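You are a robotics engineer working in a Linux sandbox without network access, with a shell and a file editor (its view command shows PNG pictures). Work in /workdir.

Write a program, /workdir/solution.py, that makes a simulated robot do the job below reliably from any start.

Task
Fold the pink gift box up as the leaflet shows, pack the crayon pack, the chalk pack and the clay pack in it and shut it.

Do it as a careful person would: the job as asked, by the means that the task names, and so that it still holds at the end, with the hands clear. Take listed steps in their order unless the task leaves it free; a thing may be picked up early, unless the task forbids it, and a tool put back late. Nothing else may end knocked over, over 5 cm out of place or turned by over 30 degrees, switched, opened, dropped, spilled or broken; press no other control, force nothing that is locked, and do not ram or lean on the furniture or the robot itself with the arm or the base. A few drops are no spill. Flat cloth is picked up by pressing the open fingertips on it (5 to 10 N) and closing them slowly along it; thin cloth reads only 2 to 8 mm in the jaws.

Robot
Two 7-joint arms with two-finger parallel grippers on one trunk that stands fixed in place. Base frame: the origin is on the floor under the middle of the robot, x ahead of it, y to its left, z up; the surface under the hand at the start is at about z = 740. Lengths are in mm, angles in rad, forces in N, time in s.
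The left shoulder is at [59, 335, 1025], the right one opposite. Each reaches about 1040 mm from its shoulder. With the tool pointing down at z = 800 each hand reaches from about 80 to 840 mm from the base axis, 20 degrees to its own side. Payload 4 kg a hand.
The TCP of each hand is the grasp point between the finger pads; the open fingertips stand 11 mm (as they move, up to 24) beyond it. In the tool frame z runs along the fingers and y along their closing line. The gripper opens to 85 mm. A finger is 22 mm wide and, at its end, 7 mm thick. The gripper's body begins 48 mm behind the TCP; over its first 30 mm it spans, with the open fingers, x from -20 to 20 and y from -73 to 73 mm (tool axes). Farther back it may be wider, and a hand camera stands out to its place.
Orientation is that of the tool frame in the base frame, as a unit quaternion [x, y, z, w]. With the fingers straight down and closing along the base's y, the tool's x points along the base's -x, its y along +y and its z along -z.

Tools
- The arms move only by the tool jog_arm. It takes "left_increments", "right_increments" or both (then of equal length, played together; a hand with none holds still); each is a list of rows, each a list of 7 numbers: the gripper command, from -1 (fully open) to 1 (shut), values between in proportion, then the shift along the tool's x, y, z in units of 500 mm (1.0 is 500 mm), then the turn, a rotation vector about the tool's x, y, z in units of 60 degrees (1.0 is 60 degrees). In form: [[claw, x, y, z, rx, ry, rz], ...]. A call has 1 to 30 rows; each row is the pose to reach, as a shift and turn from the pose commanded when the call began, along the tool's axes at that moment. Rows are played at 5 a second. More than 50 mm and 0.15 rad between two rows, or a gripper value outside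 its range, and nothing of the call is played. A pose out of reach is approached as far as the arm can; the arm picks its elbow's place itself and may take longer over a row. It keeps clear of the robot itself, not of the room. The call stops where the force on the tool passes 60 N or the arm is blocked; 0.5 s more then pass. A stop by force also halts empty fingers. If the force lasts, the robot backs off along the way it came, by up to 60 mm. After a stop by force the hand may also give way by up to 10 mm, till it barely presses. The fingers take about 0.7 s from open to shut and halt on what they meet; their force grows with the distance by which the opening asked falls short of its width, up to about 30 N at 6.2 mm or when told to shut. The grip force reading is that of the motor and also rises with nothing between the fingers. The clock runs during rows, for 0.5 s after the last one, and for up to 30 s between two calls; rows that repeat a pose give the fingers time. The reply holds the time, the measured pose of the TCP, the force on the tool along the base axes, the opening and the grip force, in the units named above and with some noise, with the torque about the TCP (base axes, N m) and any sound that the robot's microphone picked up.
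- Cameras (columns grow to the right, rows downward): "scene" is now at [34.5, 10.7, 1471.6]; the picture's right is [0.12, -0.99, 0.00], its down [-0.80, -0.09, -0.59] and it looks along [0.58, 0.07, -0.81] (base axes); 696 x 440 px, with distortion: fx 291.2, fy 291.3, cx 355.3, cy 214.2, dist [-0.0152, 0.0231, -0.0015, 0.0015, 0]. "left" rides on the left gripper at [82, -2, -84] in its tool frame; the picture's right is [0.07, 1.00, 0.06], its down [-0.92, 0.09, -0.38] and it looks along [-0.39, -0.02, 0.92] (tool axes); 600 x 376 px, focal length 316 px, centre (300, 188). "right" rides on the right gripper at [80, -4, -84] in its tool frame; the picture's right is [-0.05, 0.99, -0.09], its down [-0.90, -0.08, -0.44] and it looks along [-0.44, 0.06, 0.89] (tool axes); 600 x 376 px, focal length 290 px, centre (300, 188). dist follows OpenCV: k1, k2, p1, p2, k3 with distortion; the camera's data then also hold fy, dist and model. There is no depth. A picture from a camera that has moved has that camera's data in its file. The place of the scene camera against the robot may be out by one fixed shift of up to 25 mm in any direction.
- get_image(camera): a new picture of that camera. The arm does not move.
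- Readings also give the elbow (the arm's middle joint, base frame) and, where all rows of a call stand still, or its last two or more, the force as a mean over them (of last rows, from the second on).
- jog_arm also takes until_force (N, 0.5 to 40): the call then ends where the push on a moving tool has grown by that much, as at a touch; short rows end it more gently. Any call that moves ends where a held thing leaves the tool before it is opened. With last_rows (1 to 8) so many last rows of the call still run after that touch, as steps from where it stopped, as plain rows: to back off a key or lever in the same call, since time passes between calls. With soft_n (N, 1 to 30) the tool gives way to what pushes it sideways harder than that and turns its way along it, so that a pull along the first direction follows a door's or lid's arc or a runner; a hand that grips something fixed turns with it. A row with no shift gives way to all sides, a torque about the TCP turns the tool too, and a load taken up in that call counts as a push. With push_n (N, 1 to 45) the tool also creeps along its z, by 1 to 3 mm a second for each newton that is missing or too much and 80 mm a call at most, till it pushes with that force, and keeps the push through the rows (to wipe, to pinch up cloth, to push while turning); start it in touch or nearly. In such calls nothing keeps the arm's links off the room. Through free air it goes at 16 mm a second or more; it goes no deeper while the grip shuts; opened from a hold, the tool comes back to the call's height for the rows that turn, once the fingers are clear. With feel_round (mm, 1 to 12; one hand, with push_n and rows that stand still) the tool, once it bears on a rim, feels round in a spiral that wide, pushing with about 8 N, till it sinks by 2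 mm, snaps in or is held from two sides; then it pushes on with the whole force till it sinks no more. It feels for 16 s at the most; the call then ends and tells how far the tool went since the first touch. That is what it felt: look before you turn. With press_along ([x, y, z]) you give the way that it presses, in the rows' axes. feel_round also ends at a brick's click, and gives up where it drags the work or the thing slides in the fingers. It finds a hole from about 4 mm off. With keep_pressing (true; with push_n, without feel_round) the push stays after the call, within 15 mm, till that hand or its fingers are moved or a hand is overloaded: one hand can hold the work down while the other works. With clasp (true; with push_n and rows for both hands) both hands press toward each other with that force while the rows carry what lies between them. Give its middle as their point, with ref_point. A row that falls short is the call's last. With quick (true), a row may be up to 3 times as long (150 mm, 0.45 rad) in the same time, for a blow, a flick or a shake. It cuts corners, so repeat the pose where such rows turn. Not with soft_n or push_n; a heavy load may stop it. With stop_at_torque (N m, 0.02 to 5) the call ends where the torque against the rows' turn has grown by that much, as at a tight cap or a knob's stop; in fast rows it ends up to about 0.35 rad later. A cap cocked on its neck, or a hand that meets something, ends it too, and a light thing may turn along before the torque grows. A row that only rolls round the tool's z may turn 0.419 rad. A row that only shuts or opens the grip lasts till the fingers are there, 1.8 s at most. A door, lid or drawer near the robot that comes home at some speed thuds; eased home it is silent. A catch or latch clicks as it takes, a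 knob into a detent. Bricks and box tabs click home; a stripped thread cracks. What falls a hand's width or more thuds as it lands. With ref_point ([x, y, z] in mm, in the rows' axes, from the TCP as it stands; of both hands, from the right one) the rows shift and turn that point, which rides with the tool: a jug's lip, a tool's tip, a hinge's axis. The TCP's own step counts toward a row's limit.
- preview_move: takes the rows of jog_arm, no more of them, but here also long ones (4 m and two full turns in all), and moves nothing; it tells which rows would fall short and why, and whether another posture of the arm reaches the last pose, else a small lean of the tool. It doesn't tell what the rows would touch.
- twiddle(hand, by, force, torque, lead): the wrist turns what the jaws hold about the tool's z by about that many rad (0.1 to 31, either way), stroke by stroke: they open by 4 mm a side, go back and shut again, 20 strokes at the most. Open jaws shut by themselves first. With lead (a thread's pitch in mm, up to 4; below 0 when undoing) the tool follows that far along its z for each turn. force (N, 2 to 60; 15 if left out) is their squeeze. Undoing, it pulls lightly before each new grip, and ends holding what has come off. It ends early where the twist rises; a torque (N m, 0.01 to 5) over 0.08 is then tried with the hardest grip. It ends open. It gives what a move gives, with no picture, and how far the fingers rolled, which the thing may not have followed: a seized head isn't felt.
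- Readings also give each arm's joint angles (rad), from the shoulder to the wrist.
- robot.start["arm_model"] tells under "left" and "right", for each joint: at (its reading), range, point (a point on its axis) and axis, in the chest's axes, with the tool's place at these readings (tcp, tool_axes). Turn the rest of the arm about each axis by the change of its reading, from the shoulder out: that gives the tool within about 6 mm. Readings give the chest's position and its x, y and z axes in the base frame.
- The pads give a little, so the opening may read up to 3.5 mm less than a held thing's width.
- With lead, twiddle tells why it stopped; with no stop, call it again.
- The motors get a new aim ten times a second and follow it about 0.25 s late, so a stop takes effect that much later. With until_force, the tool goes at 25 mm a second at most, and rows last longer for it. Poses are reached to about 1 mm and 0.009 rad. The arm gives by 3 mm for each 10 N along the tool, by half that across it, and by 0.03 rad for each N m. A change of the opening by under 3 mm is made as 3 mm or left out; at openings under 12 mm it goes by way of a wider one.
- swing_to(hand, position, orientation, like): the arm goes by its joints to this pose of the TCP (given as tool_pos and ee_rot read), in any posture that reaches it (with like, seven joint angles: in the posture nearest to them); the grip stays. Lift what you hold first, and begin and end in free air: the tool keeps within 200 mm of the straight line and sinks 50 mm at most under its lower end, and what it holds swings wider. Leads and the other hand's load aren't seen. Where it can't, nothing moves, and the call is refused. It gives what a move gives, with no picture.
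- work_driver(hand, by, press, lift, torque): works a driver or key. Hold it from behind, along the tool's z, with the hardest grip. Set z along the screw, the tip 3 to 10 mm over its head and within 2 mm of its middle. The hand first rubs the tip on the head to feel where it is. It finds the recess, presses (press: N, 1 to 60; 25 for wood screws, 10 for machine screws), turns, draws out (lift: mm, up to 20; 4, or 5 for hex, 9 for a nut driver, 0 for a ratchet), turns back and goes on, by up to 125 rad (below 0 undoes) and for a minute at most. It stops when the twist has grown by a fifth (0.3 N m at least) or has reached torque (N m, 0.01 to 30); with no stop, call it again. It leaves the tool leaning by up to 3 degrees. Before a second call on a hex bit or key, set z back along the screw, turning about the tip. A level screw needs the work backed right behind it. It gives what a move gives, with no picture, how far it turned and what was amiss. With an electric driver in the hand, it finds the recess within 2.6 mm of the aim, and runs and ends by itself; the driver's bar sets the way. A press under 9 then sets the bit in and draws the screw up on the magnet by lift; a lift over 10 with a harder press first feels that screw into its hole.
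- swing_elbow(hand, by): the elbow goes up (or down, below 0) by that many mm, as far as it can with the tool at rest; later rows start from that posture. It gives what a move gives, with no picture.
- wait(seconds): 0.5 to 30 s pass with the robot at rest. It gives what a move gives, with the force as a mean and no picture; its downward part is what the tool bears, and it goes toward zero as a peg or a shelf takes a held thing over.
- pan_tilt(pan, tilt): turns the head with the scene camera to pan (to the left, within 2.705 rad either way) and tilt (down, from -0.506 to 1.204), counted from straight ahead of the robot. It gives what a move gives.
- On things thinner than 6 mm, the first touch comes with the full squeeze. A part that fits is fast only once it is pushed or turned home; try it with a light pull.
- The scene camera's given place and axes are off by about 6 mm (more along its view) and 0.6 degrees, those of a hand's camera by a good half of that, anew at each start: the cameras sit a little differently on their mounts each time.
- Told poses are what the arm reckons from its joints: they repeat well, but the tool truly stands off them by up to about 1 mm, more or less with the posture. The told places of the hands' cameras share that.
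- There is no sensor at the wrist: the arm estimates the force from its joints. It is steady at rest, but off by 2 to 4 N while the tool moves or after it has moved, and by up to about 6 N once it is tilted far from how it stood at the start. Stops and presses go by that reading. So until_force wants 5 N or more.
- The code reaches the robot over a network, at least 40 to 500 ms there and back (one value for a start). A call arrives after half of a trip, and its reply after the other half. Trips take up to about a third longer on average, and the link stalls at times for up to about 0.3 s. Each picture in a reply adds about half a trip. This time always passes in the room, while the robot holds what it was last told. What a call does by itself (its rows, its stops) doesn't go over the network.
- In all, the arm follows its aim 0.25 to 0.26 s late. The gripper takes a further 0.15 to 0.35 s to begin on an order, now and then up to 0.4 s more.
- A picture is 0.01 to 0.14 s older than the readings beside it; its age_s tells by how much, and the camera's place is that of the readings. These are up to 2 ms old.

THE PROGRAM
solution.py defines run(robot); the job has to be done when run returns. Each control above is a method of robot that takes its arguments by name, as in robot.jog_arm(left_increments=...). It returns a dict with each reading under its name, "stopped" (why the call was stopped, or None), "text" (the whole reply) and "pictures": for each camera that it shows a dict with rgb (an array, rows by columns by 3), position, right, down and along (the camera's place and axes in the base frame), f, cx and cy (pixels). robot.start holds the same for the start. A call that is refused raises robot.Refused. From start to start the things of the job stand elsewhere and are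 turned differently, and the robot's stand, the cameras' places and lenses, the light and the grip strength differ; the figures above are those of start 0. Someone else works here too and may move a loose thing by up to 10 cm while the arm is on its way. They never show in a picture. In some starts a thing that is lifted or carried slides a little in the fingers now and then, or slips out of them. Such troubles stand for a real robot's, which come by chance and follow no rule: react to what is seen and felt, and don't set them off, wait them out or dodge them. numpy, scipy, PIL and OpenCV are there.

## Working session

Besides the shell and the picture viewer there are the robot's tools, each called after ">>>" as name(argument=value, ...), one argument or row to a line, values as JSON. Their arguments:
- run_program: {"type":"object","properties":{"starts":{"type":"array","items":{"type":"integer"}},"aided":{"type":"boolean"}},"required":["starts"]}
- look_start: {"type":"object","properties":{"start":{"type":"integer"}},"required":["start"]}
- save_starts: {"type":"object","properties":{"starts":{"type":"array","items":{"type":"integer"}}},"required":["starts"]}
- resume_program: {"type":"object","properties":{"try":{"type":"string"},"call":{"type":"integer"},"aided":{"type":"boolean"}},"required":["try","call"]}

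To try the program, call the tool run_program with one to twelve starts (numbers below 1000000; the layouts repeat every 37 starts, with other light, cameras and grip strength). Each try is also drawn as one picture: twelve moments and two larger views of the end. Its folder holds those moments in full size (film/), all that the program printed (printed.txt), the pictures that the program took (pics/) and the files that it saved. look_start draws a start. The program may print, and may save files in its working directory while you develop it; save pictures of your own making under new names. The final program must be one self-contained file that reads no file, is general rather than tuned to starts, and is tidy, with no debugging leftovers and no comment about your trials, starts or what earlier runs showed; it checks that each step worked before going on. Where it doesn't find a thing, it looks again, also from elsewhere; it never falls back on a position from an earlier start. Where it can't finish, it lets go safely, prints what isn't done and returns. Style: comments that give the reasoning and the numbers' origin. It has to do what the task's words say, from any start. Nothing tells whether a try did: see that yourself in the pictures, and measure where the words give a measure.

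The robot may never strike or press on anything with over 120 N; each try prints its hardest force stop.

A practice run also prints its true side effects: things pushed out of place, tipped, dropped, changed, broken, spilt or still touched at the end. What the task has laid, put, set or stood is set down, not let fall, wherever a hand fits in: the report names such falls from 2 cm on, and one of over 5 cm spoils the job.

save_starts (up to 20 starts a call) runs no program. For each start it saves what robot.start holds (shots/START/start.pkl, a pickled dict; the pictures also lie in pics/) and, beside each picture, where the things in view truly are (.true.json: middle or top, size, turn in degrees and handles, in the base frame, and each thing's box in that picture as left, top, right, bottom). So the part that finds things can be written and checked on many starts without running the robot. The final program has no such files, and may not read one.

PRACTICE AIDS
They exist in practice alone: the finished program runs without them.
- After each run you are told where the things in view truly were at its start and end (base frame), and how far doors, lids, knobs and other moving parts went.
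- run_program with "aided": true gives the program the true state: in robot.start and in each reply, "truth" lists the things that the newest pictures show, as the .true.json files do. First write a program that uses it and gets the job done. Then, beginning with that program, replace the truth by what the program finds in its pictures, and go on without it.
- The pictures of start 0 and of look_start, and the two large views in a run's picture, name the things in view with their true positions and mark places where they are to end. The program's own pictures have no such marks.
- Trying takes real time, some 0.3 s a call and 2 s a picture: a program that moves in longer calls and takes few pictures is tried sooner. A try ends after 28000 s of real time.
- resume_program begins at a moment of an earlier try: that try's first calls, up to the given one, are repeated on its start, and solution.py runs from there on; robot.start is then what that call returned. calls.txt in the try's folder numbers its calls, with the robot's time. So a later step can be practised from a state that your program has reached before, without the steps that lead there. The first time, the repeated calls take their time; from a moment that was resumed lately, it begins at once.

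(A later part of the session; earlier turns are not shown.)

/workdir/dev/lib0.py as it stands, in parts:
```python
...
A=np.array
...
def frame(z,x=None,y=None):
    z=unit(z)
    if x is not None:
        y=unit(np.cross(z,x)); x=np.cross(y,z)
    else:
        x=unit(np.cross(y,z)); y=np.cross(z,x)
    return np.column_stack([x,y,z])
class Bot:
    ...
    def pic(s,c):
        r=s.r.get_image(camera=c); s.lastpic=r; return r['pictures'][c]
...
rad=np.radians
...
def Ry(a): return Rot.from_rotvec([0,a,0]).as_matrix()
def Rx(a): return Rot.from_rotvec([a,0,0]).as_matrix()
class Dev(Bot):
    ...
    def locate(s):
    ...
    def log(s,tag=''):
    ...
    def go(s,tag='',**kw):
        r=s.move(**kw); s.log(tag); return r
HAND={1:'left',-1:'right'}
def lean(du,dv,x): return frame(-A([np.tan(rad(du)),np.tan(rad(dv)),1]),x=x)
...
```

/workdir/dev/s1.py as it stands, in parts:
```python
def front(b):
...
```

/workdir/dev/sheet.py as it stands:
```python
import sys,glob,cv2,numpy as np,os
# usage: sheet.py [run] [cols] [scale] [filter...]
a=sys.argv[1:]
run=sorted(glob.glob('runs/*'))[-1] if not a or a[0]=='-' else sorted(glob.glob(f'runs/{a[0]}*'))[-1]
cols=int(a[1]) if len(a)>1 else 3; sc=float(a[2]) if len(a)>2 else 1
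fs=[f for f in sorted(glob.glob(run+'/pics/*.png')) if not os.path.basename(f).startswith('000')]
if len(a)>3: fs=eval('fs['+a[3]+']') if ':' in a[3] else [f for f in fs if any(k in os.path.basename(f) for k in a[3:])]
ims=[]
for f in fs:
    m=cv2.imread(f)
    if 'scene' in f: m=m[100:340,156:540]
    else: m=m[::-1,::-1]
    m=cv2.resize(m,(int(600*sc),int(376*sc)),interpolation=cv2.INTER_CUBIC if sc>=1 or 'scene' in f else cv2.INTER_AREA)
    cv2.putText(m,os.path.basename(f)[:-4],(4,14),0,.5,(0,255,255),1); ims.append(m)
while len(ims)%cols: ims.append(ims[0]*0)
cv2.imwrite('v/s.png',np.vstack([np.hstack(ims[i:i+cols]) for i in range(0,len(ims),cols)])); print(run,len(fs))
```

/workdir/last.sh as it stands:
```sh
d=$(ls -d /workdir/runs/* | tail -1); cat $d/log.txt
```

```bash
cd /workdir; sh last.sh
```

```text
a t=3.9 box[0, 0, 2] y-2 t0  |l -96.1,100.1,152.9 F-1,0,0 |r 85.5,-111.5,159.2 F-3,-3,2
z t=8.6 box[1, 0, 2] y-2 t0  |l -92.9,24.4,3.8 F-1,1,0 |r 85.9,8.8,9.2 F-8,-9,27
push t=10.2 box[3, 1, 2] y-2 t0  |l -80.1,25.9,3.4 F-6,1,2 |r 87.8,9.7,9.0 F-5,-6,24
lift t=14.5 box[14, 1, 35] y-2 t36 B=36 F=6 RO=2 LO=1 |l -41.9,25.5,109.1 F-9,0,3 |r 89.1,9.7,9.2 F-5,-5,23
rel t=17.7 box[4, 2, 10] y-2 t9 B=9 F=1 RO=2 LO=2 |l -89.3,25.1,54.9 F0,0,0 |r 89.0,9.7,9.0 F-6,-5,23
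in t=21.0 box[4, 2, 6] y-2 t5 F=1 B=5 LO=1 RO=1 |l -76.7,25.3,7.2 F-9,1,2 |r 89.2,9.8,9.1 F-5,-4,23
up t=22.8 box[6, 2, 13] y-3 t11 B=11 F=1 LO=2 RO=2 |l -75.1,25.7,26.2 F-1,0,-1 |r 89.7,9.9,10.8 F-2,-3,5 stopped in row 3 (left hand): the held thing left the tool; the commanded pose is now the measured one
up t=26.0 box[67, 1, 59] y-3 t82 B=80 F=4 lid=1 RO=1 LO=1 |l 83.8,25.1,146.1 F-1,0,0 |r 92.0,10.1,11.1 F-0,-1,3
close t=29.2 box[64, 1, 58] y-3 t82 B=82 F=7 lid=1 RO=1 LO=1 |l 57.0,25.0,142.3 F1,1,-1 |r 88.5,10.1,10.9 F-2,-2,5
press t=30.4 box[71, 1, 58] y-3 t90 B=90 lid=1 RO=1 LO=1 |l 71.3,24.6,142.7 F-1,1,14 |r 88.3,10.1,10.6 F0,-0,5
  SHORT right 12.9 0.019 [-0.073, 1.22, -0.628, 1.101, -0.278, 1.223, 1.183]
off t=33.2 box[71, 1, 58] y-3 t90 RO=1 LO=1 B=90 |l 71.7,24.5,142.4 F-0,1,14 |r 88.3,-179.7,61.8 F-1,-1,2
over t=35.2 box[94, 3, 46] y-3 t129 RI=-6 F=-8 RT=-7 RO=-13 |l 144.3,25.2,112.4 F1,2,5 |r 89.1,-180.4,62.2 F-2,-2,3
over t=38.4 box[9, 1, 41] y-3 t149 F=-8 RI=-1 lid=10 RT=-1 RO=-3 LO=-3 |l 79.3,24.7,86.0 F7,0,14 |r 88.9,-180.0,62.2 F-1,-3,1
held t=69.7 box[8, 1, 41] y-2 t150 F=-8 RI=-1 lid=10 RT=-1 RO=-3 LO=-3 |l 79.3,24.6,85.5 F6,0,13 |r 88.9,-180.0,62.2 F-1,-3,1
back t=75.0 box[34, 1, 56] y-3 t75 F=14 RI=-1 RT=-1 RO=-1 B=74 |l 18.8,24.9,137.7 F-1,2,15 |r 88.8,-180.1,62.3 F-2,-1,2
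back t=78.2 box[1, 1, 2] y-2 t1 F=89 RI=-1 B=70 RT=-1 RO=1 |l -55.7,24.5,28.8 F-1,-0,-0 |r 89.0,-180.0,62.2 F-2,-1,1
over t=80.9 box[2, 2, 2] y-2 t0 F=139 lfe=-3 B=53 |l -34.4,25.4,18.9 F-1,0,4 |r 89.0,-179.9,62.3 F-2,-0,1
back t=114.4 box[0, 1, 3] y-2 t1 F=89 lfe=-1 B=62 |l -55.8,25.1,29.6 F0,0,-0 |r 89.1,-180.0,62.0 F-2,-2,3
```

```bash
cd /workdir
cat > dev/s3.py <<'E'
def farc(a,r,v,z0=1.5): return A([-56.6-r*np.cos(rad(a)),v,z0+r*np.sin(rad(a))])
def fR(s,a,side): return Ry(rad(a-90))@lean(0,s*side,[0,-s,0])
def rng(a,b,d=6): return np.linspace(a,b,int(abs(b-a)/d)+2)[1:]
def wait(b,t):
    while t>0: b.last=b.r.wait(seconds=min(t,30)); t-=30
DOWN=frame([0,0,-1],x=[-1,0,0])
def tool(du,dv): return Ry(rad(du))@Rx(rad(-dv))@DOWN
TIP=A([(x,y*k,z) for x in(-11,11) for k in(-1,1) for y,z in((6.5,0),(13,-6))])
def ear(b,s,e,end=162):
    h=HAND[s]
    def P(t,gap=0,up=0,rho=38):
        R=tool(-22*np.clip(t/90,0,1),s*42) if e>0 else tool(8*np.clip(t/90,0,1),s*30)
        c,n=np.cos(rad(t)),np.sin(rad(t)); d=A([-e*n,s*c,0]); nn=A([-e*c,-s*n,0])
        return b.P(A([e*56.6,s*90,15+up])+rho*d-nn*(1.5+gap+(TIP@R.T@nn).max()),R)
    b.go('to',**{h:[P(0,18,70,75),P(0,18,0,60),P(0,18)]})
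    b.go('e45',**{h:[P(t) for t in rng(0,45,9)]})
    b.go('e100',**{h:[P(t) for t in rng(45,100,9)]})
    b.go('e',**{h:[P(t) for t in rng(100,end,9)]}); wait(b,10); b.pic(h)
    b.go('off',**{h:[P(t) for t in rng(end,80,12)]+[P(80,15,70)]})
def run(robot):
    b=Dev(robot); b.locate()
    R=tool(0,-50)
    b.go('behind',right=[b.P([120,-200,100],R),b.P([125,-200,70],R),b.P([125,-115,30],R)])
    b.go('push',right=[b.P([60,-115,30],R)],step=10)
    b.go('rel',right=[b.P([90,-115,30],R),b.P([90,-180,60],R)],step=10)
    ear(b,-1,1); ear(b,-1,-1)
E
cat dev/lib0.py dev/s3.py > solution.py
```

```text
(no output)
```

>>> resume_program(
  try="022_start30",
  call=22,
  aided=true,
)

```text
start 30: the program ran to its end; ended at 173 s after 17 calls; force stops 0; side effects: gift box front is still touched; picture: runs/023_start30/film.png
truly, at the start (base frame, mm): pink gift box middle [450.0, 192.0, 745.0], turned -92.0 degrees; crayon pack middle [746.0, -181.0, 758.0], turned 84.0 degrees; pink gift box inside top [454.0, 192.0, 746.0], turned -92.0 degrees; chalk pack middle [667.0, -203.0, 761.0], turned -95.0 degrees; clay pack middle [593.0, -215.0, 759.0], turned -42.0 degrees; orange paint bottle middle [447.0, -338.0, 806.0], turned -78.0 degrees; gift board middle [678.0, -205.0, 746.0], turned 104.0 degrees; pink gift box front wall middle [365.0, 195.0, 745.0], turned to 0.0 degrees (shut 90.0, open 0.0); pink gift box right inner wall middle [443.0, 5.0, 745.0], turned to 0.0 degrees (shut 90.0, open 0.0); pink gift box right outer wall middle [446.0, 69.0, 745.0], turned to -0.0 degrees (shut 90.0, open 0.0); pink gift box back wall middle [536.0, 189.0, 745.0], turned to -0.0 degrees (shut 90.0, open 0.0); pink gift box right front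 ear middle [362.0, 80.0, 745.0], turned to -0.0 degrees (shut 90.0, open 0.0); pink gift box right wall top middle [444.0, 37.0, 745.0], turned to 0.0 degrees (shut 90.0, open 0.0); pink gift box left outer wall middle [455.0, 314.0, 745.0], turned to -0.0 degrees (shut 90.0, open 0.0); pink gift box left front ear middle [371.0, 310.0, 745.0], turned to -0.0 degrees (shut 90.0, open 0.0); pink gift box right back ear middle [530.0, 74.0, 745.0], turned to 0.0 degrees (shut 90.0, open 0.0)
truly, at the end (base frame, mm): pink gift box middle [453.0, 193.0, 745.0], turned -92.0 degrees; crayon pack middle [746.0, -181.0, 758.0], turned 84.0 degrees; pink gift box inside top [457.0, 193.0, 747.0], turned -92.0 degrees; chalk pack middle [667.0, -203.0, 761.0], turned -95.0 degrees; clay pack middle [593.0, -215.0, 759.0], turned -42.0 degrees; pink gift box front wall middle [397.0, 195.0, 775.0], turned to 89.0 degrees (shut 90.0, open 0.0); pink gift box left front ear middle [401.0, 310.0, 774.0], turned to -1.1 degrees (shut 90.0, open 0.0); pink gift box right front ear middle [418.0, 106.0, 774.0], turned to 94.9 degrees (shut 90.0, open 0.0); pink gift box right back ear middle [490.0, 101.0, 778.0], turned to 89.8 degrees (shut 90.0, open 0.0); pink gift box right outer wall middle [449.0, 70.0, 745.0], turned to 0.0 degrees (shut 90.0, open 0.0); pink gift box right wall top middle [447.0, 38.0, 745.0], turned to 0.0 degrees (shut 90.0, open 0.0); pink gift box left outer wall middle [458.0, 315.0, 745.0], turned to 0.2 degrees (shut 90.0, open 0.0); pink gift box right lid wing middle [539.0, 86.0, 853.0], turned to 0.1 degrees (shut 90.0, open 0.0); pink gift box right inner wall middle [446.0, 6.0, 745.0], turned to -0.1 degrees (shut 90.0, open 0.0); pink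 gift box back wall middle [518.0, 190.0, 773.0], turned to 74.0 degrees (shut 90.0, open 0.0); pink gift box left wall top middle [459.0, 348.0, 746.0], turned to -0.0 degrees (shut 90.0, open 0.0)
truly, parts that move: pink gift box front wall turns from 90 (shut) to 0 (open) degrees: 0 at the start, -8.4 to 139.9 on the way, 89 at the end; pink gift box right inner wall turns from 90 (shut) to 0 (open) degrees: 0 at the start, -6 to 0 on the way, -0.1 at the end; pink gift box right outer wall turns from 90 (shut) to 0 (open) degrees: -0 at the start, -13.1 to 1.9 on the way, 0 at the end; pink gift box back wall turns from 90 (shut) to 0 (open) degrees: -0 at the start, -0 to 94.2 on the way, 74 at the end; pink gift box right front ear turns from 90 (shut) to 0 (open) degrees: -0 at the start, -1.1 to 159.7 on the way, 94.9 at the end; pink gift box right wall top turns from 90 (shut) to 0 (open) degrees: 0 at the start, -6.8 to 0 on the way, 0 at the end; pink gift box left outer wall turns from 90 (shut) to 0 (open) degrees: -0 at the start, -3.2 to 1.9 on the way, 0.2 at the end; pink gift box left front ear turns from 90 (shut) to 0 (open) degrees: -0 at the start, -7.2 to -0 on the way, -1.1 at the end
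```

```bash
cd /workdir; sh last.sh
```

```text
behind t=120.0 box[1, 0, 2] y-2 t1 F=89 lfe=-1 B=63 lid=-1 |l -55.5,23.9,28.5 F0,0,-0 |r 125.2,-117.2,31.1 F-2,-0,2
push t=122.2 box[0, -1, 1] y-3 t1 rbe=10 F=89 lfe=-1 B=94 rfe=-1 lid=-1 |l -56.0,24.0,28.3 F-1,1,-0 |r 61.0,-116.8,31.4 F1,-0,3
rel t=125.4 box[1, 0, 2] y-2 t1 F=89 lfe=-1 rbe=1 B=81 |l -55.6,23.9,28.5 F0,0,-1 |r 90.2,-181.3,60.9 F0,-2,1
to t=127.4 box[1, 0, 2] y-2 t1 rbe=1 F=89 lfe=-1 B=81 |l -55.5,23.9,28.5 F1,-0,-1 |r 87.4,-129.4,15.5 F-2,-1,3
e45 t=130.2 box[0, 0, 1] y-3 t1 rbe=41 F=89 lfe=-1 rfe=-1 B=84 |l -56.0,24.2,28.3 F-0,0,-1 |r 40.3,-128.4,15.5 F1,-2,3
e100 t=132.4 box[0, 0, 1] y-2 t1 rbe=93 F=89 rfe=-1 lfe=-1 B=84 |l -55.8,24.3,28.5 F0,1,-0 |r 17.5,-92.7,15.3 F0,-4,4
e t=134.7 box[1, 0, 1] y-2 t1 rbe=151 F=89 lfe=-1 B=74 rfe=-1 lid=-1 |l -55.6,24.2,28.5 F1,1,-1 |r 33.7,-58.6,16.1 F-3,-0,2
off t=149.4 box[0, 0, 1] y-2 t1 F=89 lfe=-1 rbe=90 rfe=-1 B=74 |l -55.8,24.0,28.5 F1,1,-0 |r 23.1,-120.7,85.9 F1,-0,0
to t=152.4 box[0, 0, 1] y-2 t1 rfe=-1 F=89 lfe=-1 B=74 rbe=90 |l -55.8,24.1,28.5 F0,1,-0 |r -86.4,-129.0,15.9 F-2,-1,2
e45 t=154.5 box[1, 1, 1] y-1 t1 rfe=36 F=89 lfe=-1 rbe=90 B=74 |l -55.5,24.2,28.5 F2,0,-1 |r -40.9,-130.2,16.0 F-4,-1,3
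e100 t=156.7 box[1, 1, 1] y-2 t1 rfe=92 F=89 rbe=90 lfe=-1 B=74 |l -55.7,24.3,28.5 F1,1,-2 |r -17.3,-95.8,15.7 F-1,-2,1
e t=159.0 box[0, 0, 1] y-2 t1 rfe=160 F=89 rbe=90 lfe=-1 B=74 |l -56.0,24.1,28.6 F0,1,-2 |r -31.9,-59.6,15.4 F-2,-5,2
off t=173.0 box[0, 0, 1] y-2 t1 F=89 lfe=-1 rfe=95 rbe=90 B=74 |l -55.9,23.9,28.4 F0,0,-1 |r -23.4,-124.8,86.2 F-2,-1,1
```

```bash
cd /workdir
sed -n '1,/^def run/p' dev/s3.py | head -n -1 > dev/lib1.py
cat > dev/s4.py <<'E'
def side1(b,s):
    h=HAND[s]; w=44; U=-3
    def P(v,z,t,w=w,f=1): return b.P([U,s*v,z],tool(0,s*t),w,(0,f*s*w/2,0))
    go=lambda tag,W,**k:b.go(tag,**{h:W},**k)
    arc=lambda a,r:(154.5+r*np.cos(rad(a)),1+r*np.sin(rad(a)))
    go('to',[P(222,90,7),P(222,12,7)])
    go('push',[P(222,-1,7),P(205,-1,7)],step=5)
    go('lift',[P(*arc(a,50-a/20),7) for a in rng(0,60,5)])
    go('rel',[P(*arc(a,r),7) for a,r in((50,50),(40,53),(30,56),(28,72))],step=8)
    go('in',[P(222,3,7),P(200,3,7)],step=8)
    go('up',[P(arc(a,52)[0],arc(a,52)[1]-16,7) for a in rng(22,88,6)])
    b.pic(h)
def run(robot):
    b=Dev(robot); b.locate()
    R=tool(25,-45)
    b.go('behind',right=[b.P([20,-190,90],R),b.P([115,-190,60],R),b.P([105,-70,25],R)])
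    b.go('push',right=[b.P([66,-70,25],R)],step=10)
    b.go('rel',right=[b.P([90,-70,25],R),b.P([100,-200,60],R)],step=20)
    side1(b,-1)
E
cat dev/lib0.py dev/lib1.py dev/s4.py > solution.py; tail -1 runs/023_start30/calls.txt
```

```text
39 173.0 s jog_arm
```

>>> resume_program(
  try="023_start30",
  call=39,
  aided=true,
)

```text
start 30: the program ran to its end; ended at 200 s after 10 calls; force stops 0; side effects: gift box front is still touched; gift box right inner is still touched; picture: runs/024_start30/film.png
truly, at the start (base frame, mm): pink gift box middle [450.0, 192.0, 745.0], turned -92.0 degrees; crayon pack middle [746.0, -181.0, 758.0], turned 84.0 degrees; pink gift box inside top [454.0, 192.0, 746.0], turned -92.0 degrees; chalk pack middle [667.0, -203.0, 761.0], turned -95.0 degrees; clay pack middle [593.0, -215.0, 759.0], turned -42.0 degrees; orange paint bottle middle [447.0, -338.0, 806.0], turned -78.0 degrees; gift board middle [678.0, -205.0, 746.0], turned 104.0 degrees; pink gift box front wall middle [365.0, 195.0, 745.0], turned to 0.0 degrees (shut 90.0, open 0.0); pink gift box right inner wall middle [443.0, 5.0, 745.0], turned to 0.0 degrees (shut 90.0, open 0.0); pink gift box right outer wall middle [446.0, 69.0, 745.0], turned to -0.0 degrees (shut 90.0, open 0.0); pink gift box back wall middle [536.0, 189.0, 745.0], turned to -0.0 degrees (shut 90.0, open 0.0); pink gift box right front ear middle [362.0, 80.0, 745.0], turned to -0.0 degrees (shut 90.0, open 0.0); pink gift box right wall top middle [444.0, 37.0, 745.0], turned to 0.0 degrees (shut 90.0, open 0.0); pink gift box left outer wall middle [455.0, 314.0, 745.0], turned to -0.0 degrees (shut 90.0, open 0.0); pink gift box left front ear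 middle [371.0, 310.0, 745.0], turned to -0.0 degrees (shut 90.0, open 0.0); pink gift box right back ear middle [530.0, 74.0, 745.0], turned to 0.0 degrees (shut 90.0, open 0.0)
truly, at the end (base frame, mm): pink gift box middle [454.0, 195.0, 746.0], turned -92.0 degrees; crayon pack middle [746.0, -181.0, 758.0], turned 84.0 degrees; pink gift box inside top [458.0, 195.0, 747.0], turned -92.0 degrees; chalk pack middle [667.0, -203.0, 761.0], turned -95.0 degrees; clay pack middle [593.0, -215.0, 759.0], turned -42.0 degrees; pink gift box right inner wall middle [450.0, 37.0, 785.0], turned to 65.9 degrees (shut 90.0, open 0.0); pink gift box front wall middle [397.0, 196.0, 775.0], turned to 89.5 degrees (shut 90.0, open 0.0); pink gift box right wall top middle [450.0, 41.0, 755.0], turned to 13.2 degrees (shut 90.0, open 0.0); pink gift box right outer wall middle [451.0, 73.0, 749.0], turned to 9.0 degrees (shut 90.0, open 0.0); pink gift box right front ear middle [420.0, 108.0, 773.0], turned to 94.9 degrees (shut 90.0, open 0.0); pink gift box right back ear middle [489.0, 104.0, 777.0], turned to 89.8 degrees (shut 90.0, open 0.0); pink gift box left front ear middle [400.0, 311.0, 775.0], turned to -1.1 degrees (shut 90.0, open 0.0); pink gift box right lid wing middle [531.0, 88.0, 856.0], turned to 0.1 degrees (shut 90.0, open 0.0); pink gift box back wall middle [516.0, 193.0, 774.0], turned to 78.8 degrees (shut 90.0, open 0.0); pink gift box left back ear middle [519.0, 308.0, 773.0], turned to 0.0 degrees (shut 90.0, open 0.0); pink gift box lid middle [534.0, 192.0, 856.0], turned to -0.6 degrees (shut 90.0, open 0.0)
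truly, parts that move: pink gift box front wall turns from 90 (shut) to 0 (open) degrees: 0 at the start, 0 to 89.8 on the way, 89.5 at the end; pink gift box right inner wall turns from 90 (shut) to 0 (open) degrees: 0 at the start, -0.1 to 65.9 on the way, 65.9 at the end; pink gift box right outer wall turns from 90 (shut) to 0 (open) degrees: -0 at the start, -0 to 9 on the way, 9 at the end; pink gift box back wall turns from 90 (shut) to 0 (open) degrees: -0 at the start, -0 to 94.2 on the way, 78.8 at the end; pink gift box right front ear turns from 90 (shut) to 0 (open) degrees: -0 at the start, -1.1 to 159.7 on the way, 94.9 at the end; pink gift box right wall top turns from 90 (shut) to 0 (open) degrees: 0 at the start, -0.4 to 13.2 on the way, 13.2 at the end; pink gift box left outer wall turns from 90 (shut) to 0 (open) degrees: -0 at the start, -0 to 0.2 on the way, 0.2 at the end; pink gift box left front ear turns from 90 (shut) to 0 (open) degrees: -0 at the start, -1.1 to -0 on the way, -1.1 at the end
```

```bash
cd /workdir; sh last.sh
```

```text
behind t=176.8 box[0, 0, 2] y-2 t1 F=89 rbe=90 lfe=-1 B=74 lid=-1 rfe=95 |l -55.8,24.1,29.0 F0,0,-1 |r 103.9,-69.2,24.2 F-2,-3,2
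push t=178.4 box[-1, -1, 2] y-3 t1 F=89 rbe=90 lfe=-1 B=92 rfe=95 lid=-1 |l -56.6,23.8,28.7 F-2,-0,-1 |r 66.1,-70.5,25.7 F4,-3,1
rel t=181.8 box[0, 0, 2] y-2 t1 F=89 lfe=-1 B=81 rfe=95 rbe=90 lid=-1 |l -55.7,24.1,29.3 F1,-1,-0 |r 99.2,-198.8,58.7 F-1,-2,1
to t=184.4 box[0, 0, 2] y-2 t1 F=89 lfe=-1 rfe=95 rbe=90 B=80 |l -55.7,24.0,29.3 F-0,-0,-1 |r -3.8,-198.8,13.5 F-1,-0,4
push t=186.7 box[1, 2, 3] y-2 t1 F=89 lfe=-1 rfe=95 rbe=90 B=80 |l -55.5,26.0,29.5 F-1,4,-1 |r -2.3,-187.8,2.8 F-3,-10,8
lift t=190.6 box[1, 2, 3] y-2 t1 RI=51 F=90 RT=12 RO=3 lfe=-1 rfe=95 rbe=90 B=80 |l -55.5,25.3,29.3 F-0,2,-1 |r -4.5,-156.3,44.4 F-2,-2,3
rel t=193.3 box[1, 0, 3] y-2 t1 F=89 RI=23 RT=1 lfe=-1 rfe=95 rbe=90 B=79 |l -55.8,23.8,29.1 F-0,1,-2 |r -4.0,-195.0,37.3 F-3,0,1
in t=195.7 box[0, 4, 3] y-2 t1 RI=19 F=90 RO=1 lfe=-1 rfe=95 rbe=90 B=79 |l -55.4,27.2,29.1 F-1,7,-2 |r -3.2,-182.0,5.1 F-1,-9,4
up t=198.9 box[1, 2, 3] y-2 t1 RI=66 F=90 RT=13 RO=9 rfe=95 rbe=90 lfe=-1 B=79 |l -55.4,25.1,29.2 F-0,4,-3 |r -3.6,-134.5,39.3 F-3,-4,3
```

```bash
cd /workdir
cat > dev/s5.py <<'E'
def side2(b,s):
    h=HAND[s]; U=-3
    def P(v,z,t,w,f=1): return b.P([U,s*v,z],tool(0,s*t),w,(0,f*s*w/2,0))
    go=lambda tag,W,**k:b.go(tag,**{h:W},**k)
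    G=lambda a,w=0,up=0:P(93.3+61*np.cos(rad(a))+2,1.5+61*np.sin(rad(a))+27+up,0,w,0)
    go('close',[P(157,39,0,x) for x in(44,36,28,20,12)]+[G(10)]*3)
    go('raise',[G(a) for a in rng(10,60)])
    go('raise',[G(a) for a in rng(60,94)]); wait(b,10)
    go('back',[G(a) for a in rng(94,55)])
    go('open',[G(55,42)]*3+[G(55,42,40),P(155,120,25,42,-1),P(155,85,25,42,-1)])
    go('r1',[P(v,z,25,42,-1) for v,z in((120,90),(90,90),(70,85))],step=8)
    go('r2',[P(v,z,25,42,-1) for v,z in((60,75),(58,61))],step=6)
    b.pic(h)
    go('r3',[P(96,z,t,42) for z,t in((36,18),(30,10),(26,0))],step=5)
    b.pic(h)
    go('r4',[P(96,26,0,x) for x in(36,36,30,30,24,24,18,18,18)])
    go('r5',[P(90,26,0,0,0)]*5)
    b.pic(h)
    go('open',[P(90,26,0,30,0)]*5)
    b.pic(h)
def run(robot):
    b=Dev(robot); b.locate(); b.pb-=b.Rb[:,1]*1.5; b.pb[2]=743.4
    p,R=b.cmd['left']; b.go('press',left=[(p-[0,0,5],R,1)])
    side2(b,-1)
E
sed -i 's/s.g\[h\]=float(np.clip(1-2\*s.last\[h+._opening.\]\/85,-1,1))/s.g[h]=1. if s.last[h+"_opening"]<12 else float(np.clip(1-2*s.last[h+"_opening"]\/85,-1,1))/' dev/lib0.py; grep -n "_opening" dev/lib0.py | head -2
cat dev/lib0.py dev/lib1.py dev/s5.py > solution.py; tail -1 runs/024_start30/calls.txt
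```

```text
17:            s.cmd[h]=s.pose(h); s.g[h]=1. if s.last[h+"_opening"]<12 else float(np.clip(1-2*s.last[h+"_opening"]/85,-1,1))
91:            p,R=s.pose(h); tip=s.Rb.T@(p+R[:,2]*tiplen(max(0,s.last[h+'_opening']))-s.pb)
49 199.3 s get_image
```

>>> resume_program(
  try="024_start30",
  call=49,
  aided=true,
)

```text
start 30: the program ran to its end; ended at 240 s after 17 calls; force stops 0; side effects: gift box front is still touched; gift box right inner is still touched; picture: runs/025_start30/film.png
truly, at the start (base frame, mm): pink gift box middle [450.0, 192.0, 745.0], turned -92.0 degrees; crayon pack middle [746.0, -181.0, 758.0], turned 84.0 degrees; pink gift box inside top [454.0, 192.0, 746.0], turned -92.0 degrees; chalk pack middle [667.0, -203.0, 761.0], turned -95.0 degrees; clay pack middle [593.0, -215.0, 759.0], turned -42.0 degrees; orange paint bottle middle [447.0, -338.0, 806.0], turned -78.0 degrees; gift board middle [678.0, -205.0, 746.0], turned 104.0 degrees; pink gift box front wall middle [365.0, 195.0, 745.0], turned to 0.0 degrees (shut 90.0, open 0.0); pink gift box right inner wall middle [443.0, 5.0, 745.0], turned to 0.0 degrees (shut 90.0, open 0.0); pink gift box right outer wall middle [446.0, 69.0, 745.0], turned to -0.0 degrees (shut 90.0, open 0.0); pink gift box back wall middle [536.0, 189.0, 745.0], turned to -0.0 degrees (shut 90.0, open 0.0); pink gift box right front ear middle [362.0, 80.0, 745.0], turned to -0.0 degrees (shut 90.0, open 0.0); pink gift box right wall top middle [444.0, 37.0, 745.0], turned to 0.0 degrees (shut 90.0, open 0.0); pink gift box left outer wall middle [455.0, 314.0, 745.0], turned to -0.0 degrees (shut 90.0, open 0.0); pink gift box left front ear middle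 [371.0, 310.0, 745.0], turned to -0.0 degrees (shut 90.0, open 0.0); pink gift box right back ear middle [530.0, 74.0, 745.0], turned to 0.0 degrees (shut 90.0, open 0.0)
truly, at the end (base frame, mm): pink gift box middle [454.0, 192.0, 745.0], turned -92.0 degrees; crayon pack middle [746.0, -181.0, 758.0], turned 84.0 degrees; pink gift box inside top [458.0, 192.0, 746.0], turned -92.0 degrees; chalk pack middle [667.0, -203.0, 761.0], turned -95.0 degrees; clay pack middle [593.0, -215.0, 759.0], turned -42.0 degrees; pink gift box right wall top middle [451.0, 101.0, 805.0], turned to 37.5 degrees (shut 90.0, open 0.0); pink gift box right inner wall middle [451.0, 114.0, 782.0], turned to 119.4 degrees (shut 90.0, open 0.0); pink gift box right outer wall middle [451.0, 99.0, 774.0], turned to 89.8 degrees (shut 90.0, open 0.0); pink gift box right front ear middle [419.0, 103.0, 772.0], turned to 90.1 degrees (shut 90.0, open 0.0); pink gift box front wall middle [397.0, 194.0, 773.0], turned to 89.5 degrees (shut 90.0, open 0.0); pink gift box right back ear middle [487.0, 100.0, 776.0], turned to 89.5 degrees (shut 90.0, open 0.0); pink gift box left front ear middle [402.0, 309.0, 772.0], turned to -1.1 degrees (shut 90.0, open 0.0); pink gift box right lid wing middle [527.0, 86.0, 857.0], turned to 0.1 degrees (shut 90.0, open 0.0); pink gift box back wall middle [516.0, 189.0, 773.0], turned to 80.1 degrees (shut 90.0, open 0.0); pink gift box lid middle [531.0, 189.0, 856.0], turned to -0.6 degrees (shut 90.0, open 0.0); pink gift box left back ear middle [520.0, 304.0, 772.0], turned to 0.0 degrees (shut 90.0, open 0.0)
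truly, parts that move: pink gift box front wall turns from 90 (shut) to 0 (open) degrees: 0 at the start, 0 to 89.8 on the way, 89.5 at the end; pink gift box right inner wall turns from 90 (shut) to 0 (open) degrees: 0 at the start, -0.1 to 126.1 on the way, 119.4 at the end; pink gift box right outer wall turns from 90 (shut) to 0 (open) degrees: -0 at the start, -0 to 90.6 on the way, 89.8 at the end; pink gift box back wall turns from 90 (shut) to 0 (open) degrees: -0 at the start, -0 to 92.4 on the way, 80.1 at the end; pink gift box right front ear turns from 90 (shut) to 0 (open) degrees: -0 at the start, -0 to 94.9 on the way, 90.1 at the end; pink gift box right wall top turns from 90 (shut) to 0 (open) degrees: 0 at the start, -3 to 46.1 on the way, 37.5 at the end; pink gift box left outer wall turns from 90 (shut) to 0 (open) degrees: -0 at the start, -0 to 0.2 on the way, 0.2 at the end; pink gift box left front ear turns from 90 (shut) to 0 (open) degrees: -0 at the start, -1.1 to -0 on the way, -1.1 at the end
```

```bash
cd /workdir; sh last.sh; python3 dev/sheet.py - 2 1 right
```

```text
press t=200.5 box[0, 1, 2] y-2 t0 RI=67 F=90 RT=13 RO=9 rfe=95 rbe=90 lfe=-1 B=79 lid=-1 |l -55.8,24.6,27.4 F-0,5,8 |r -5.2,-134.8,39.2 F-3,-4,3
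close t=203.0 box[0, 2, 2] y-2 t0 RI=69 F=90 RT=11 RO=10 lfe=-1 rfe=95 rbe=90 B=79 lid=-1 |l -55.6,24.7,27.4 F-1,5,8 |r -3.1,-155.1,38.4 F-2,-1,1
raise t=205.6 box[0, 1, 2] y-2 t0 RI=30 F=90 RT=2 lfe=-1 RO=59 rfe=95 rbe=90 B=79 lid=-1 |l -55.7,24.6,27.4 F-0,5,7 |r -3.8,-125.7,80.7 F-1,-3,3
raise t=207.6 box[0, 1, 2] y-2 t0 RI=3 F=90 RT=-3 lfe=-1 RO=91 rfe=95 rbe=91 lid=-1 B=79 |l -55.7,24.6,27.4 F-0,5,7 |r -3.8,-91.3,90.0 F-4,-4,6
back t=220.7 box[0, 1, 2] y-2 t0 RI=32 F=90 RT=3 lfe=-1 RO=55 rfe=95 rbe=90 B=79 lid=-1 |l -55.6,24.5,27.4 F-0,5,8 |r -3.7,-129.4,78.5 F-3,1,3
open t=223.4 box[0, 1, 2] y-2 t0 F=90 RI=46 RT=6 lfe=-1 RO=35 rfe=95 rbe=90 B=79 lid=-1 |l -55.6,24.5,27.3 F-0,5,6 |r -3.3,-173.5,76.7 F-1,1,3
r1 t=226.6 box[0, 1, 2] y-2 t0 RI=45 RT=8 F=90 RO=91 rfe=95 rbe=91 lfe=-1 B=79 lid=-1 |l -55.6,24.5,27.3 F-0,5,7 |r -3.9,-88.1,75.9 F-2,-2,1
r2 t=228.6 box[0, 1, 2] y-2 t0 RT=14 RI=84 F=90 RO=91 rfe=95 rbe=91 lfe=-1 B=79 lid=-1 |l -55.6,24.5,27.3 F-0,5,7 |r -3.0,-75.4,52.2 F-1,-3,5
r3 t=231.3 box[0, 1, 2] y-2 t0 RI=125 RT=10 RO=89 rfe=95 F=90 rbe=89 lfe=-1 B=79 lid=-1 |l -55.6,24.4,27.3 F-0,5,7 |r -3.6,-72.9,27.0 F0,1,4
r4 t=234.5 box[0, -1, 2] y-2 t0 RI=126 RT=32 RO=90 rfe=93 F=90 rbe=90 lfe=-1 B=79 lid=-1 |l -55.8,22.5,27.2 F0,1,7 |r -4.2,-85.4,26.5 F-3,5,4
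r5 t=236.8 box[0, -1, 2] y-2 t0 RT=45 RI=124 RO=90 rfe=91 F=90 rbe=90 lfe=-1 B=80 lid=-1 |l -55.8,22.5,27.2 F1,1,7 |r -3.8,-88.5,26.1 F-4,2,4
open t=239.6 box[0, -1, 2] y-2 t0 RT=38 RI=119 RO=90 rfe=90 F=90 rbe=90 lfe=-1 B=80 lid=-1 |l -55.8,22.5,27.1 F0,1,7 |r -2.9,-88.4,25.9 F-1,1,5
runs/025_start30 5
```

View /workdir/v/s.png

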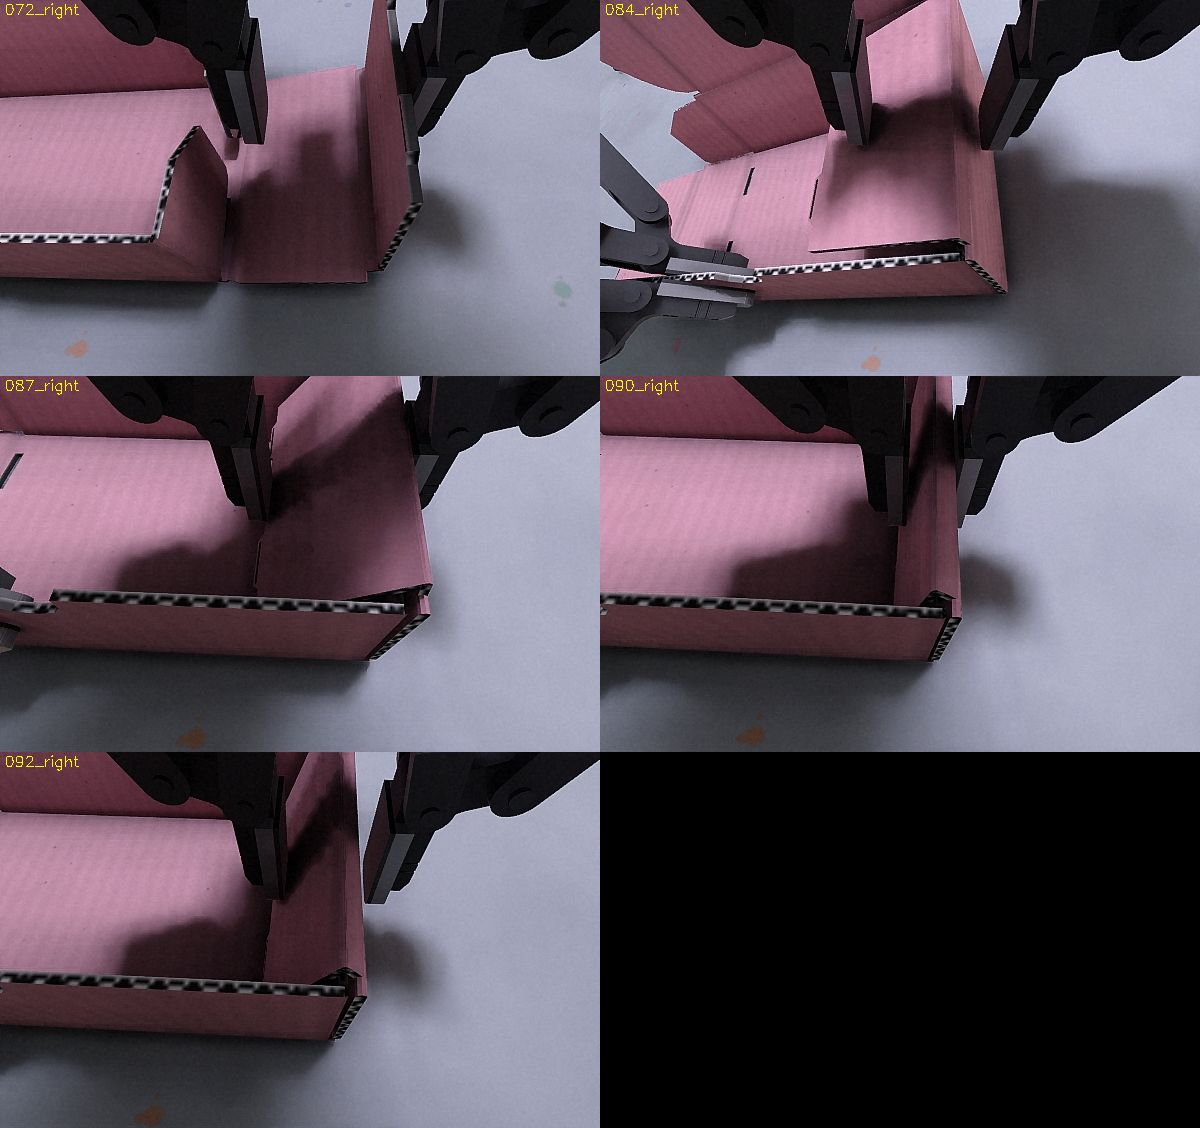

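```bash
cd /workdir; tail -7 runs/025_start30/calls.txt; sed -i "s/^            pass$/            o+=f\" w{s.last[h+'_opening']:.1f}\"/" dev/lib0.py; grep -n "opening'\]:.1f" dev/lib0.py
```

```text
60 231.3 s jog_arm
61 231.7 s get_image
62 234.5 s jog_arm
63 236.8 s jog_arm
64 237.2 s get_image
65 239.6 s jog_arm
66 239.9 s get_image
94:            o+=f" w{s.last[h+'_opening']:.1f}"
```

```bash
cd /workdir; cat > dev/e6.py <<'E'
def run(robot):
    b=Dev(robot); b.locate(); b.pb[2]=743.4; s=-1;h='right';U=-3; b.g[h]=1
    def P(v,z,t,w,f=1): return b.P([U,s*v,z],tool(0,s*t),w,(0,f*s*w/2,0))
    go=lambda tag,W,**k:b.go(tag,**{h:W},**k)
    b.log()
    for z in (20,14,8): go('down',[P(88.5,z,0,0,0)],step=3)
    b.pic(h)
    go('rel',[P(88.5,14,0,24,0)]*4)
    go('sq',[P(89,14,0,0,0)]*5)
    go('down',[P(89,4,0,0,0)],step=3)
    go('open',[P(88,20,0,40,0)]*5)
    b.pic(h)
E
cat dev/lib0.py dev/lib1.py dev/e6.py > solution.py
```

```text
(no output)
```

>>> resume_program(
  try="025_start30",
  call=63,
  aided=true,
)

```text
start 30: the program ran to its end; ended at 250 s after 9 calls; force stops 0; side effects: gift box front is still touched; gift box right inner is still touched; picture: runs/026_start30/film.png
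truly, at the start (base frame, mm): pink gift box middle [450.0, 192.0, 745.0], turned -92.0 degrees; crayon pack middle [746.0, -181.0, 758.0], turned 84.0 degrees; pink gift box inside top [454.0, 192.0, 746.0], turned -92.0 degrees; chalk pack middle [667.0, -203.0, 761.0], turned -95.0 degrees; clay pack middle [593.0, -215.0, 759.0], turned -42.0 degrees; orange paint bottle middle [447.0, -338.0, 806.0], turned -78.0 degrees; gift board middle [678.0, -205.0, 746.0], turned 104.0 degrees; pink gift box front wall middle [365.0, 195.0, 745.0], turned to 0.0 degrees (shut 90.0, open 0.0); pink gift box right inner wall middle [443.0, 5.0, 745.0], turned to 0.0 degrees (shut 90.0, open 0.0); pink gift box right outer wall middle [446.0, 69.0, 745.0], turned to -0.0 degrees (shut 90.0, open 0.0); pink gift box back wall middle [536.0, 189.0, 745.0], turned to -0.0 degrees (shut 90.0, open 0.0); pink gift box right front ear middle [362.0, 80.0, 745.0], turned to -0.0 degrees (shut 90.0, open 0.0); pink gift box right wall top middle [444.0, 37.0, 745.0], turned to 0.0 degrees (shut 90.0, open 0.0); pink gift box left outer wall middle [455.0, 314.0, 745.0], turned to -0.0 degrees (shut 90.0, open 0.0); pink gift box left front ear middle [371.0, 310.0, 745.0], turned to -0.0 degrees (shut 90.0, open 0.0); pink gift box right back ear middle [530.0, 74.0, 745.0], turned to 0.0 degrees (shut 90.0, open 0.0)
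truly, at the end (base frame, mm): pink gift box middle [454.0, 192.0, 745.0], turned -92.0 degrees; crayon pack middle [746.0, -181.0, 758.0], turned 84.0 degrees; pink gift box inside top [458.0, 192.0, 746.0], turned -92.0 degrees; chalk pack middle [667.0, -203.0, 761.0], turned -95.0 degrees; clay pack middle [593.0, -215.0, 759.0], turned -42.0 degrees; pink gift box right inner wall middle [451.0, 115.0, 782.0], turned to 109.0 degrees (shut 90.0, open 0.0); pink gift box right outer wall middle [451.0, 98.0, 774.0], turned to 88.9 degrees (shut 90.0, open 0.0); pink gift box right wall top middle [451.0, 100.0, 805.0], turned to 46.7 degrees (shut 90.0, open 0.0); pink gift box right front ear middle [419.0, 103.0, 772.0], turned to 89.9 degrees (shut 90.0, open 0.0); pink gift box right back ear middle [487.0, 101.0, 776.0], turned to 89.3 degrees (shut 90.0, open 0.0); pink gift box front wall middle [398.0, 194.0, 773.0], turned to 89.5 degrees (shut 90.0, open 0.0); pink gift box left front ear middle [401.0, 309.0, 772.0], turned to -1.1 degrees (shut 90.0, open 0.0); pink gift box right lid wing middle [524.0, 86.0, 857.0], turned to 0.1 degrees (shut 90.0, open 0.0); pink gift box back wall middle [515.0, 190.0, 773.0], turned to 81.5 degrees (shut 90.0, open 0.0); pink gift box lid middle [528.0, 189.0, 856.0], turned to -0.6 degrees (shut 90.0, open 0.0); pink gift box left back ear middle [519.0, 305.0, 772.0], turned to 0.0 degrees (shut 90.0, open 0.0)
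truly, parts that move: pink gift box front wall turns from 90 (shut) to 0 (open) degrees: 0 at the start, 0 to 89.8 on the way, 89.5 at the end; pink gift box right inner wall turns from 90 (shut) to 0 (open) degrees: 0 at the start, 0 to 126.1 on the way, 109 at the end; pink gift box right outer wall turns from 90 (shut) to 0 (open) degrees: -0 at the start, -0 to 90.6 on the way, 88.9 at the end; pink gift box back wall turns from 90 (shut) to 0 (open) degrees: -0 at the start, -0 to 81.5 on the way, 81.5 at the end; pink gift box right front ear turns from 90 (shut) to 0 (open) degrees: -0 at the start, -0 to 94.9 on the way, 89.9 at the end; pink gift box right wall top turns from 90 (shut) to 0 (open) degrees: 0 at the start, -3 to 59.4 on the way, 46.7 at the end; pink gift box left outer wall turns from 90 (shut) to 0 (open) degrees: -0 at the start, -0 to -0 on the way, -0 at the end; pink gift box left front ear turns from 90 (shut) to 0 (open) degrees: -0 at the start, -1.1 to -0 on the way, -1.1 at the end
```

```bash
cd /workdir; sh last.sh
```

```text
 t=236.8 box[0, 0, 2] y-2 t0 RT=45 RI=124 RO=90 rfe=91 F=90 rbe=90 lfe=-1 B=80 lid=-1 |l -56.1,23.8,26.9 F1,1,6 w2.7 |r -4.0,-87.3,25.9 F-4,2,4 w14.7
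down t=238.8 box[0, 0, 2] y-2 t0 RT=53 RI=123 RO=90 rfe=90 F=90 rbe=90 lfe=-1 B=80 lid=-1 |l -56.0,23.8,26.9 F1,1,6 w2.7 |r -3.5,-89.3,25.0 F-8,-1,12 w10.8
down t=240.0 box[1, 0, 2] y-2 t0 RT=57 RI=122 RO=90 rfe=90 F=90 rbe=90 lfe=-1 B=81 lid=-1 |l -55.9,23.9,26.8 F1,1,6 w3.3 |r -3.0,-89.5,24.0 F-8,-4,19 w9.6
down t=241.3 box[1, 0, 2] y-2 t0 RI=120 RO=90 RT=59 rfe=90 rbe=90 F=90 lfe=-1 B=81 lid=-1 |l -55.8,23.9,26.8 F1,1,6 w3.3 |r -1.1,-89.6,18.4 F-5,-5,21 w9.3
rel t=243.4 box[1, 0, 2] y-2 t0 RI=118 RO=90 RT=51 rfe=90 rbe=90 F=90 lfe=-1 B=81 lid=-1 |l -55.9,23.9,26.8 F1,1,6 w3.3 |r -2.0,-88.6,13.1 F-1,1,1 w24.9
sq t=245.7 box[0, 0, 2] y-2 t0 RI=121 RO=90 RT=58 rfe=90 rbe=90 F=90 lfe=-1 B=81 lid=-1 |l -55.9,23.9,26.8 F1,1,7 w3.3 |r -2.4,-89.8,12.5 F-2,1,3 w9.3
down t=247.3 box[0, 0, 2] y-2 t0 RI=120 RO=90 RT=59 rfe=90 rbe=90 F=90 lfe=-1 B=81 lid=-1 |l -55.9,23.9,26.8 F1,1,6 w3.3 |r -2.4,-89.7,12.4 F-6,-5,18 w9.3
open t=249.2 box[0, 0, 2] y-2 t0 RI=109 RO=89 RT=47 rfe=90 rbe=89 F=90 lfe=-1 B=82 lid=-1 |l -56.0,23.9,26.8 F0,1,7 w2.7 |r -1.4,-88.3,19.8 F-2,1,2 w40.5
```

```bash
cd /workdir; tail -1 runs/026_start30/calls.txt; cat > dev/e6.py <<'E'
def run(robot):
    b=Dev(robot); b.locate(); b.pb[2]=743.4; s=-1;h='right';U=3
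    def P(v,z,t,w,f=1): return b.P([U,s*v,z],tool(0,s*t),w,(0,f*s*w/2,0))
    go=lambda tag,W,**k:b.go(tag,**{h:W},**k)
    go('up',[P(88,80,0,40,0)]+[P(88,80,0,0,0)]*5+[P(88,70,0,0,0)])
    for z in (60,56,52,48): go('down',[P(88,z,0,0,0)],step=3)
    b.pic(h)
    go('up',[P(88,75,0,0,0)])
    b.pic(h)
E
cat dev/lib0.py dev/lib1.py dev/e6.py > solution.py
```

```text
72 249.5 s get_image
```

>>> resume_program(
  try="026_start30",
  call=72,
  aided=true,
)

```text
start 30: the program ran to its end; ended at 260 s after 8 calls; force stops 0; side effects: gift box front is still touched; gift box right inner is still touched; picture: runs/027_start30/film.png
truly, at the start (base frame, mm): pink gift box middle [450.0, 192.0, 745.0], turned -92.0 degrees; crayon pack middle [746.0, -181.0, 758.0], turned 84.0 degrees; pink gift box inside top [454.0, 192.0, 746.0], turned -92.0 degrees; chalk pack middle [667.0, -203.0, 761.0], turned -95.0 degrees; clay pack middle [593.0, -215.0, 759.0], turned -42.0 degrees; orange paint bottle middle [447.0, -338.0, 806.0], turned -78.0 degrees; gift board middle [678.0, -205.0, 746.0], turned 104.0 degrees; pink gift box front wall middle [365.0, 195.0, 745.0], turned to 0.0 degrees (shut 90.0, open 0.0); pink gift box right inner wall middle [443.0, 5.0, 745.0], turned to 0.0 degrees (shut 90.0, open 0.0); pink gift box right outer wall middle [446.0, 69.0, 745.0], turned to -0.0 degrees (shut 90.0, open 0.0); pink gift box back wall middle [536.0, 189.0, 745.0], turned to -0.0 degrees (shut 90.0, open 0.0); pink gift box right front ear middle [362.0, 80.0, 745.0], turned to -0.0 degrees (shut 90.0, open 0.0); pink gift box right wall top middle [444.0, 37.0, 745.0], turned to 0.0 degrees (shut 90.0, open 0.0); pink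 gift box left outer wall middle [455.0, 314.0, 745.0], turned to -0.0 degrees (shut 90.0, open 0.0); pink gift box left front ear middle [371.0, 310.0, 745.0], turned to -0.0 degrees (shut 90.0, open 0.0); pink gift box right back ear middle [530.0, 74.0, 745.0], turned to 0.0 degrees (shut 90.0, open 0.0)
truly, at the end (base frame, mm): pink gift box middle [454.0, 192.0, 745.0], turned -92.0 degrees; crayon pack middle [746.0, -181.0, 758.0], turned 84.0 degrees; pink gift box inside top [458.0, 192.0, 746.0], turned -92.0 degrees; chalk pack middle [667.0, -203.0, 761.0], turned -95.0 degrees; clay pack middle [593.0, -215.0, 759.0], turned -42.0 degrees; pink gift box right inner wall middle [450.0, 86.0, 807.0], turned to 74.7 degrees (shut 90.0, open 0.0); pink gift box front wall middle [398.0, 194.0, 773.0], turned to 89.5 degrees (shut 90.0, open 0.0); pink gift box right wall top middle [449.0, 61.0, 792.0], turned to 32.3 degrees (shut 90.0, open 0.0); pink gift box right lid wing middle [524.0, 86.0, 857.0], turned to 0.1 degrees (shut 90.0, open 0.0); pink gift box right front ear middle [419.0, 103.0, 772.0], turned to 89.9 degrees (shut 90.0, open 0.0); pink gift box right outer wall middle [450.0, 80.0, 767.0], turned to 49.3 degrees (shut 90.0, open 0.0); pink gift box left front ear middle [401.0, 309.0, 772.0], turned to -1.1 degrees (shut 90.0, open 0.0); pink gift box left outer wall middle [459.0, 314.0, 745.0], turned to 0.2 degrees (shut 90.0, open 0.0); pink gift box lid middle [528.0, 189.0, 856.0], turned to -0.6 degrees (shut 90.0, open 0.0); pink gift box back wall middle [515.0, 190.0, 773.0], turned to 81.5 degrees (shut 90.0, open 0.0); pink gift box left back ear middle [519.0, 305.0, 772.0], turned to 0.0 degrees (shut 90.0, open 0.0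)
truly, parts that move: pink gift box front wall turns from 90 (shut) to 0 (open) degrees: 0 at the start, 0 to 89.6 on the way, 89.5 at the end; pink gift box right inner wall turns from 90 (shut) to 0 (open) degrees: 0 at the start, 0 to 124 on the way, 74.7 at the end; pink gift box right outer wall turns from 90 (shut) to 0 (open) degrees: -0 at the start, -0 to 90.5 on the way, 49.3 at the end; pink gift box back wall turns from 90 (shut) to 0 (open) degrees: -0 at the start, -0 to 82.2 on the way, 81.5 at the end; pink gift box right front ear turns from 90 (shut) to 0 (open) degrees: -0 at the start, -0 to 90.8 on the way, 89.9 at the end; pink gift box right wall top turns from 90 (shut) to 0 (open) degrees: 0 at the start, 0 to 59.4 on the way, 32.3 at the end; pink gift box left outer wall turns from 90 (shut) to 0 (open) degrees: -0 at the start, -0 to 0.2 on the way, 0.2 at the end; pink gift box left front ear turns from 90 (shut) to 0 (open) degrees: -0 at the start, -1.1 to -0 on the way, -1.1 at the end
```

```bash
cd /workdir; sh last.sh
```

```text
up t=252.1 box[0, 0, 2] y-2 t0 RI=78 F=90 RT=33 rfe=90 RO=52 lfe=-1 lid=-1 B=81 |l -56.1,23.8,27.1 F0,1,6 w2.7 |r 2.4,-87.9,69.3 F-1,-0,4 w0.0
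down t=253.8 box[0, 0, 2] y-2 t0 RI=84 F=90 RT=35 rfe=90 RO=51 lfe=-1 lid=-1 B=81 |l -56.1,23.8,27.1 F1,1,6 w2.7 |r 2.5,-87.0,62.7 F-2,0,6 w0.0
down t=255.0 box[0, 0, 2] y-2 t0 RI=84 F=90 RT=35 rfe=90 RO=52 lfe=-1 lid=-1 B=81 |l -56.1,23.8,27.1 F1,1,6 w2.7 |r 2.5,-86.0,62.3 F-1,0,11 w0.0
down t=256.2 box[0, 0, 2] y-2 t0 RI=84 F=90 RT=35 rfe=90 RO=53 lfe=-1 lid=-1 B=82 |l -56.2,23.8,27.1 F1,1,6 w2.7 |r 2.6,-84.3,61.8 F-3,0,16 w0.0
down t=257.5 box[0, 0, 2] y-2 t0 RI=84 F=90 RT=35 RO=55 rfe=90 lfe=-1 lid=-1 B=82 |l -56.2,23.8,27.1 F1,1,6 w2.7 |r 2.6,-82.1,61.4 F-4,1,21 w0.0
up t=259.1 box[0, 0, 2] y-2 t0 RI=75 F=90 RT=32 rfe=90 RO=49 lfe=-1 lid=-1 B=82 |l -56.1,23.8,27.1 F1,1,6 w2.7 |r 2.5,-88.6,74.1 F-2,-0,0 w0.0
```

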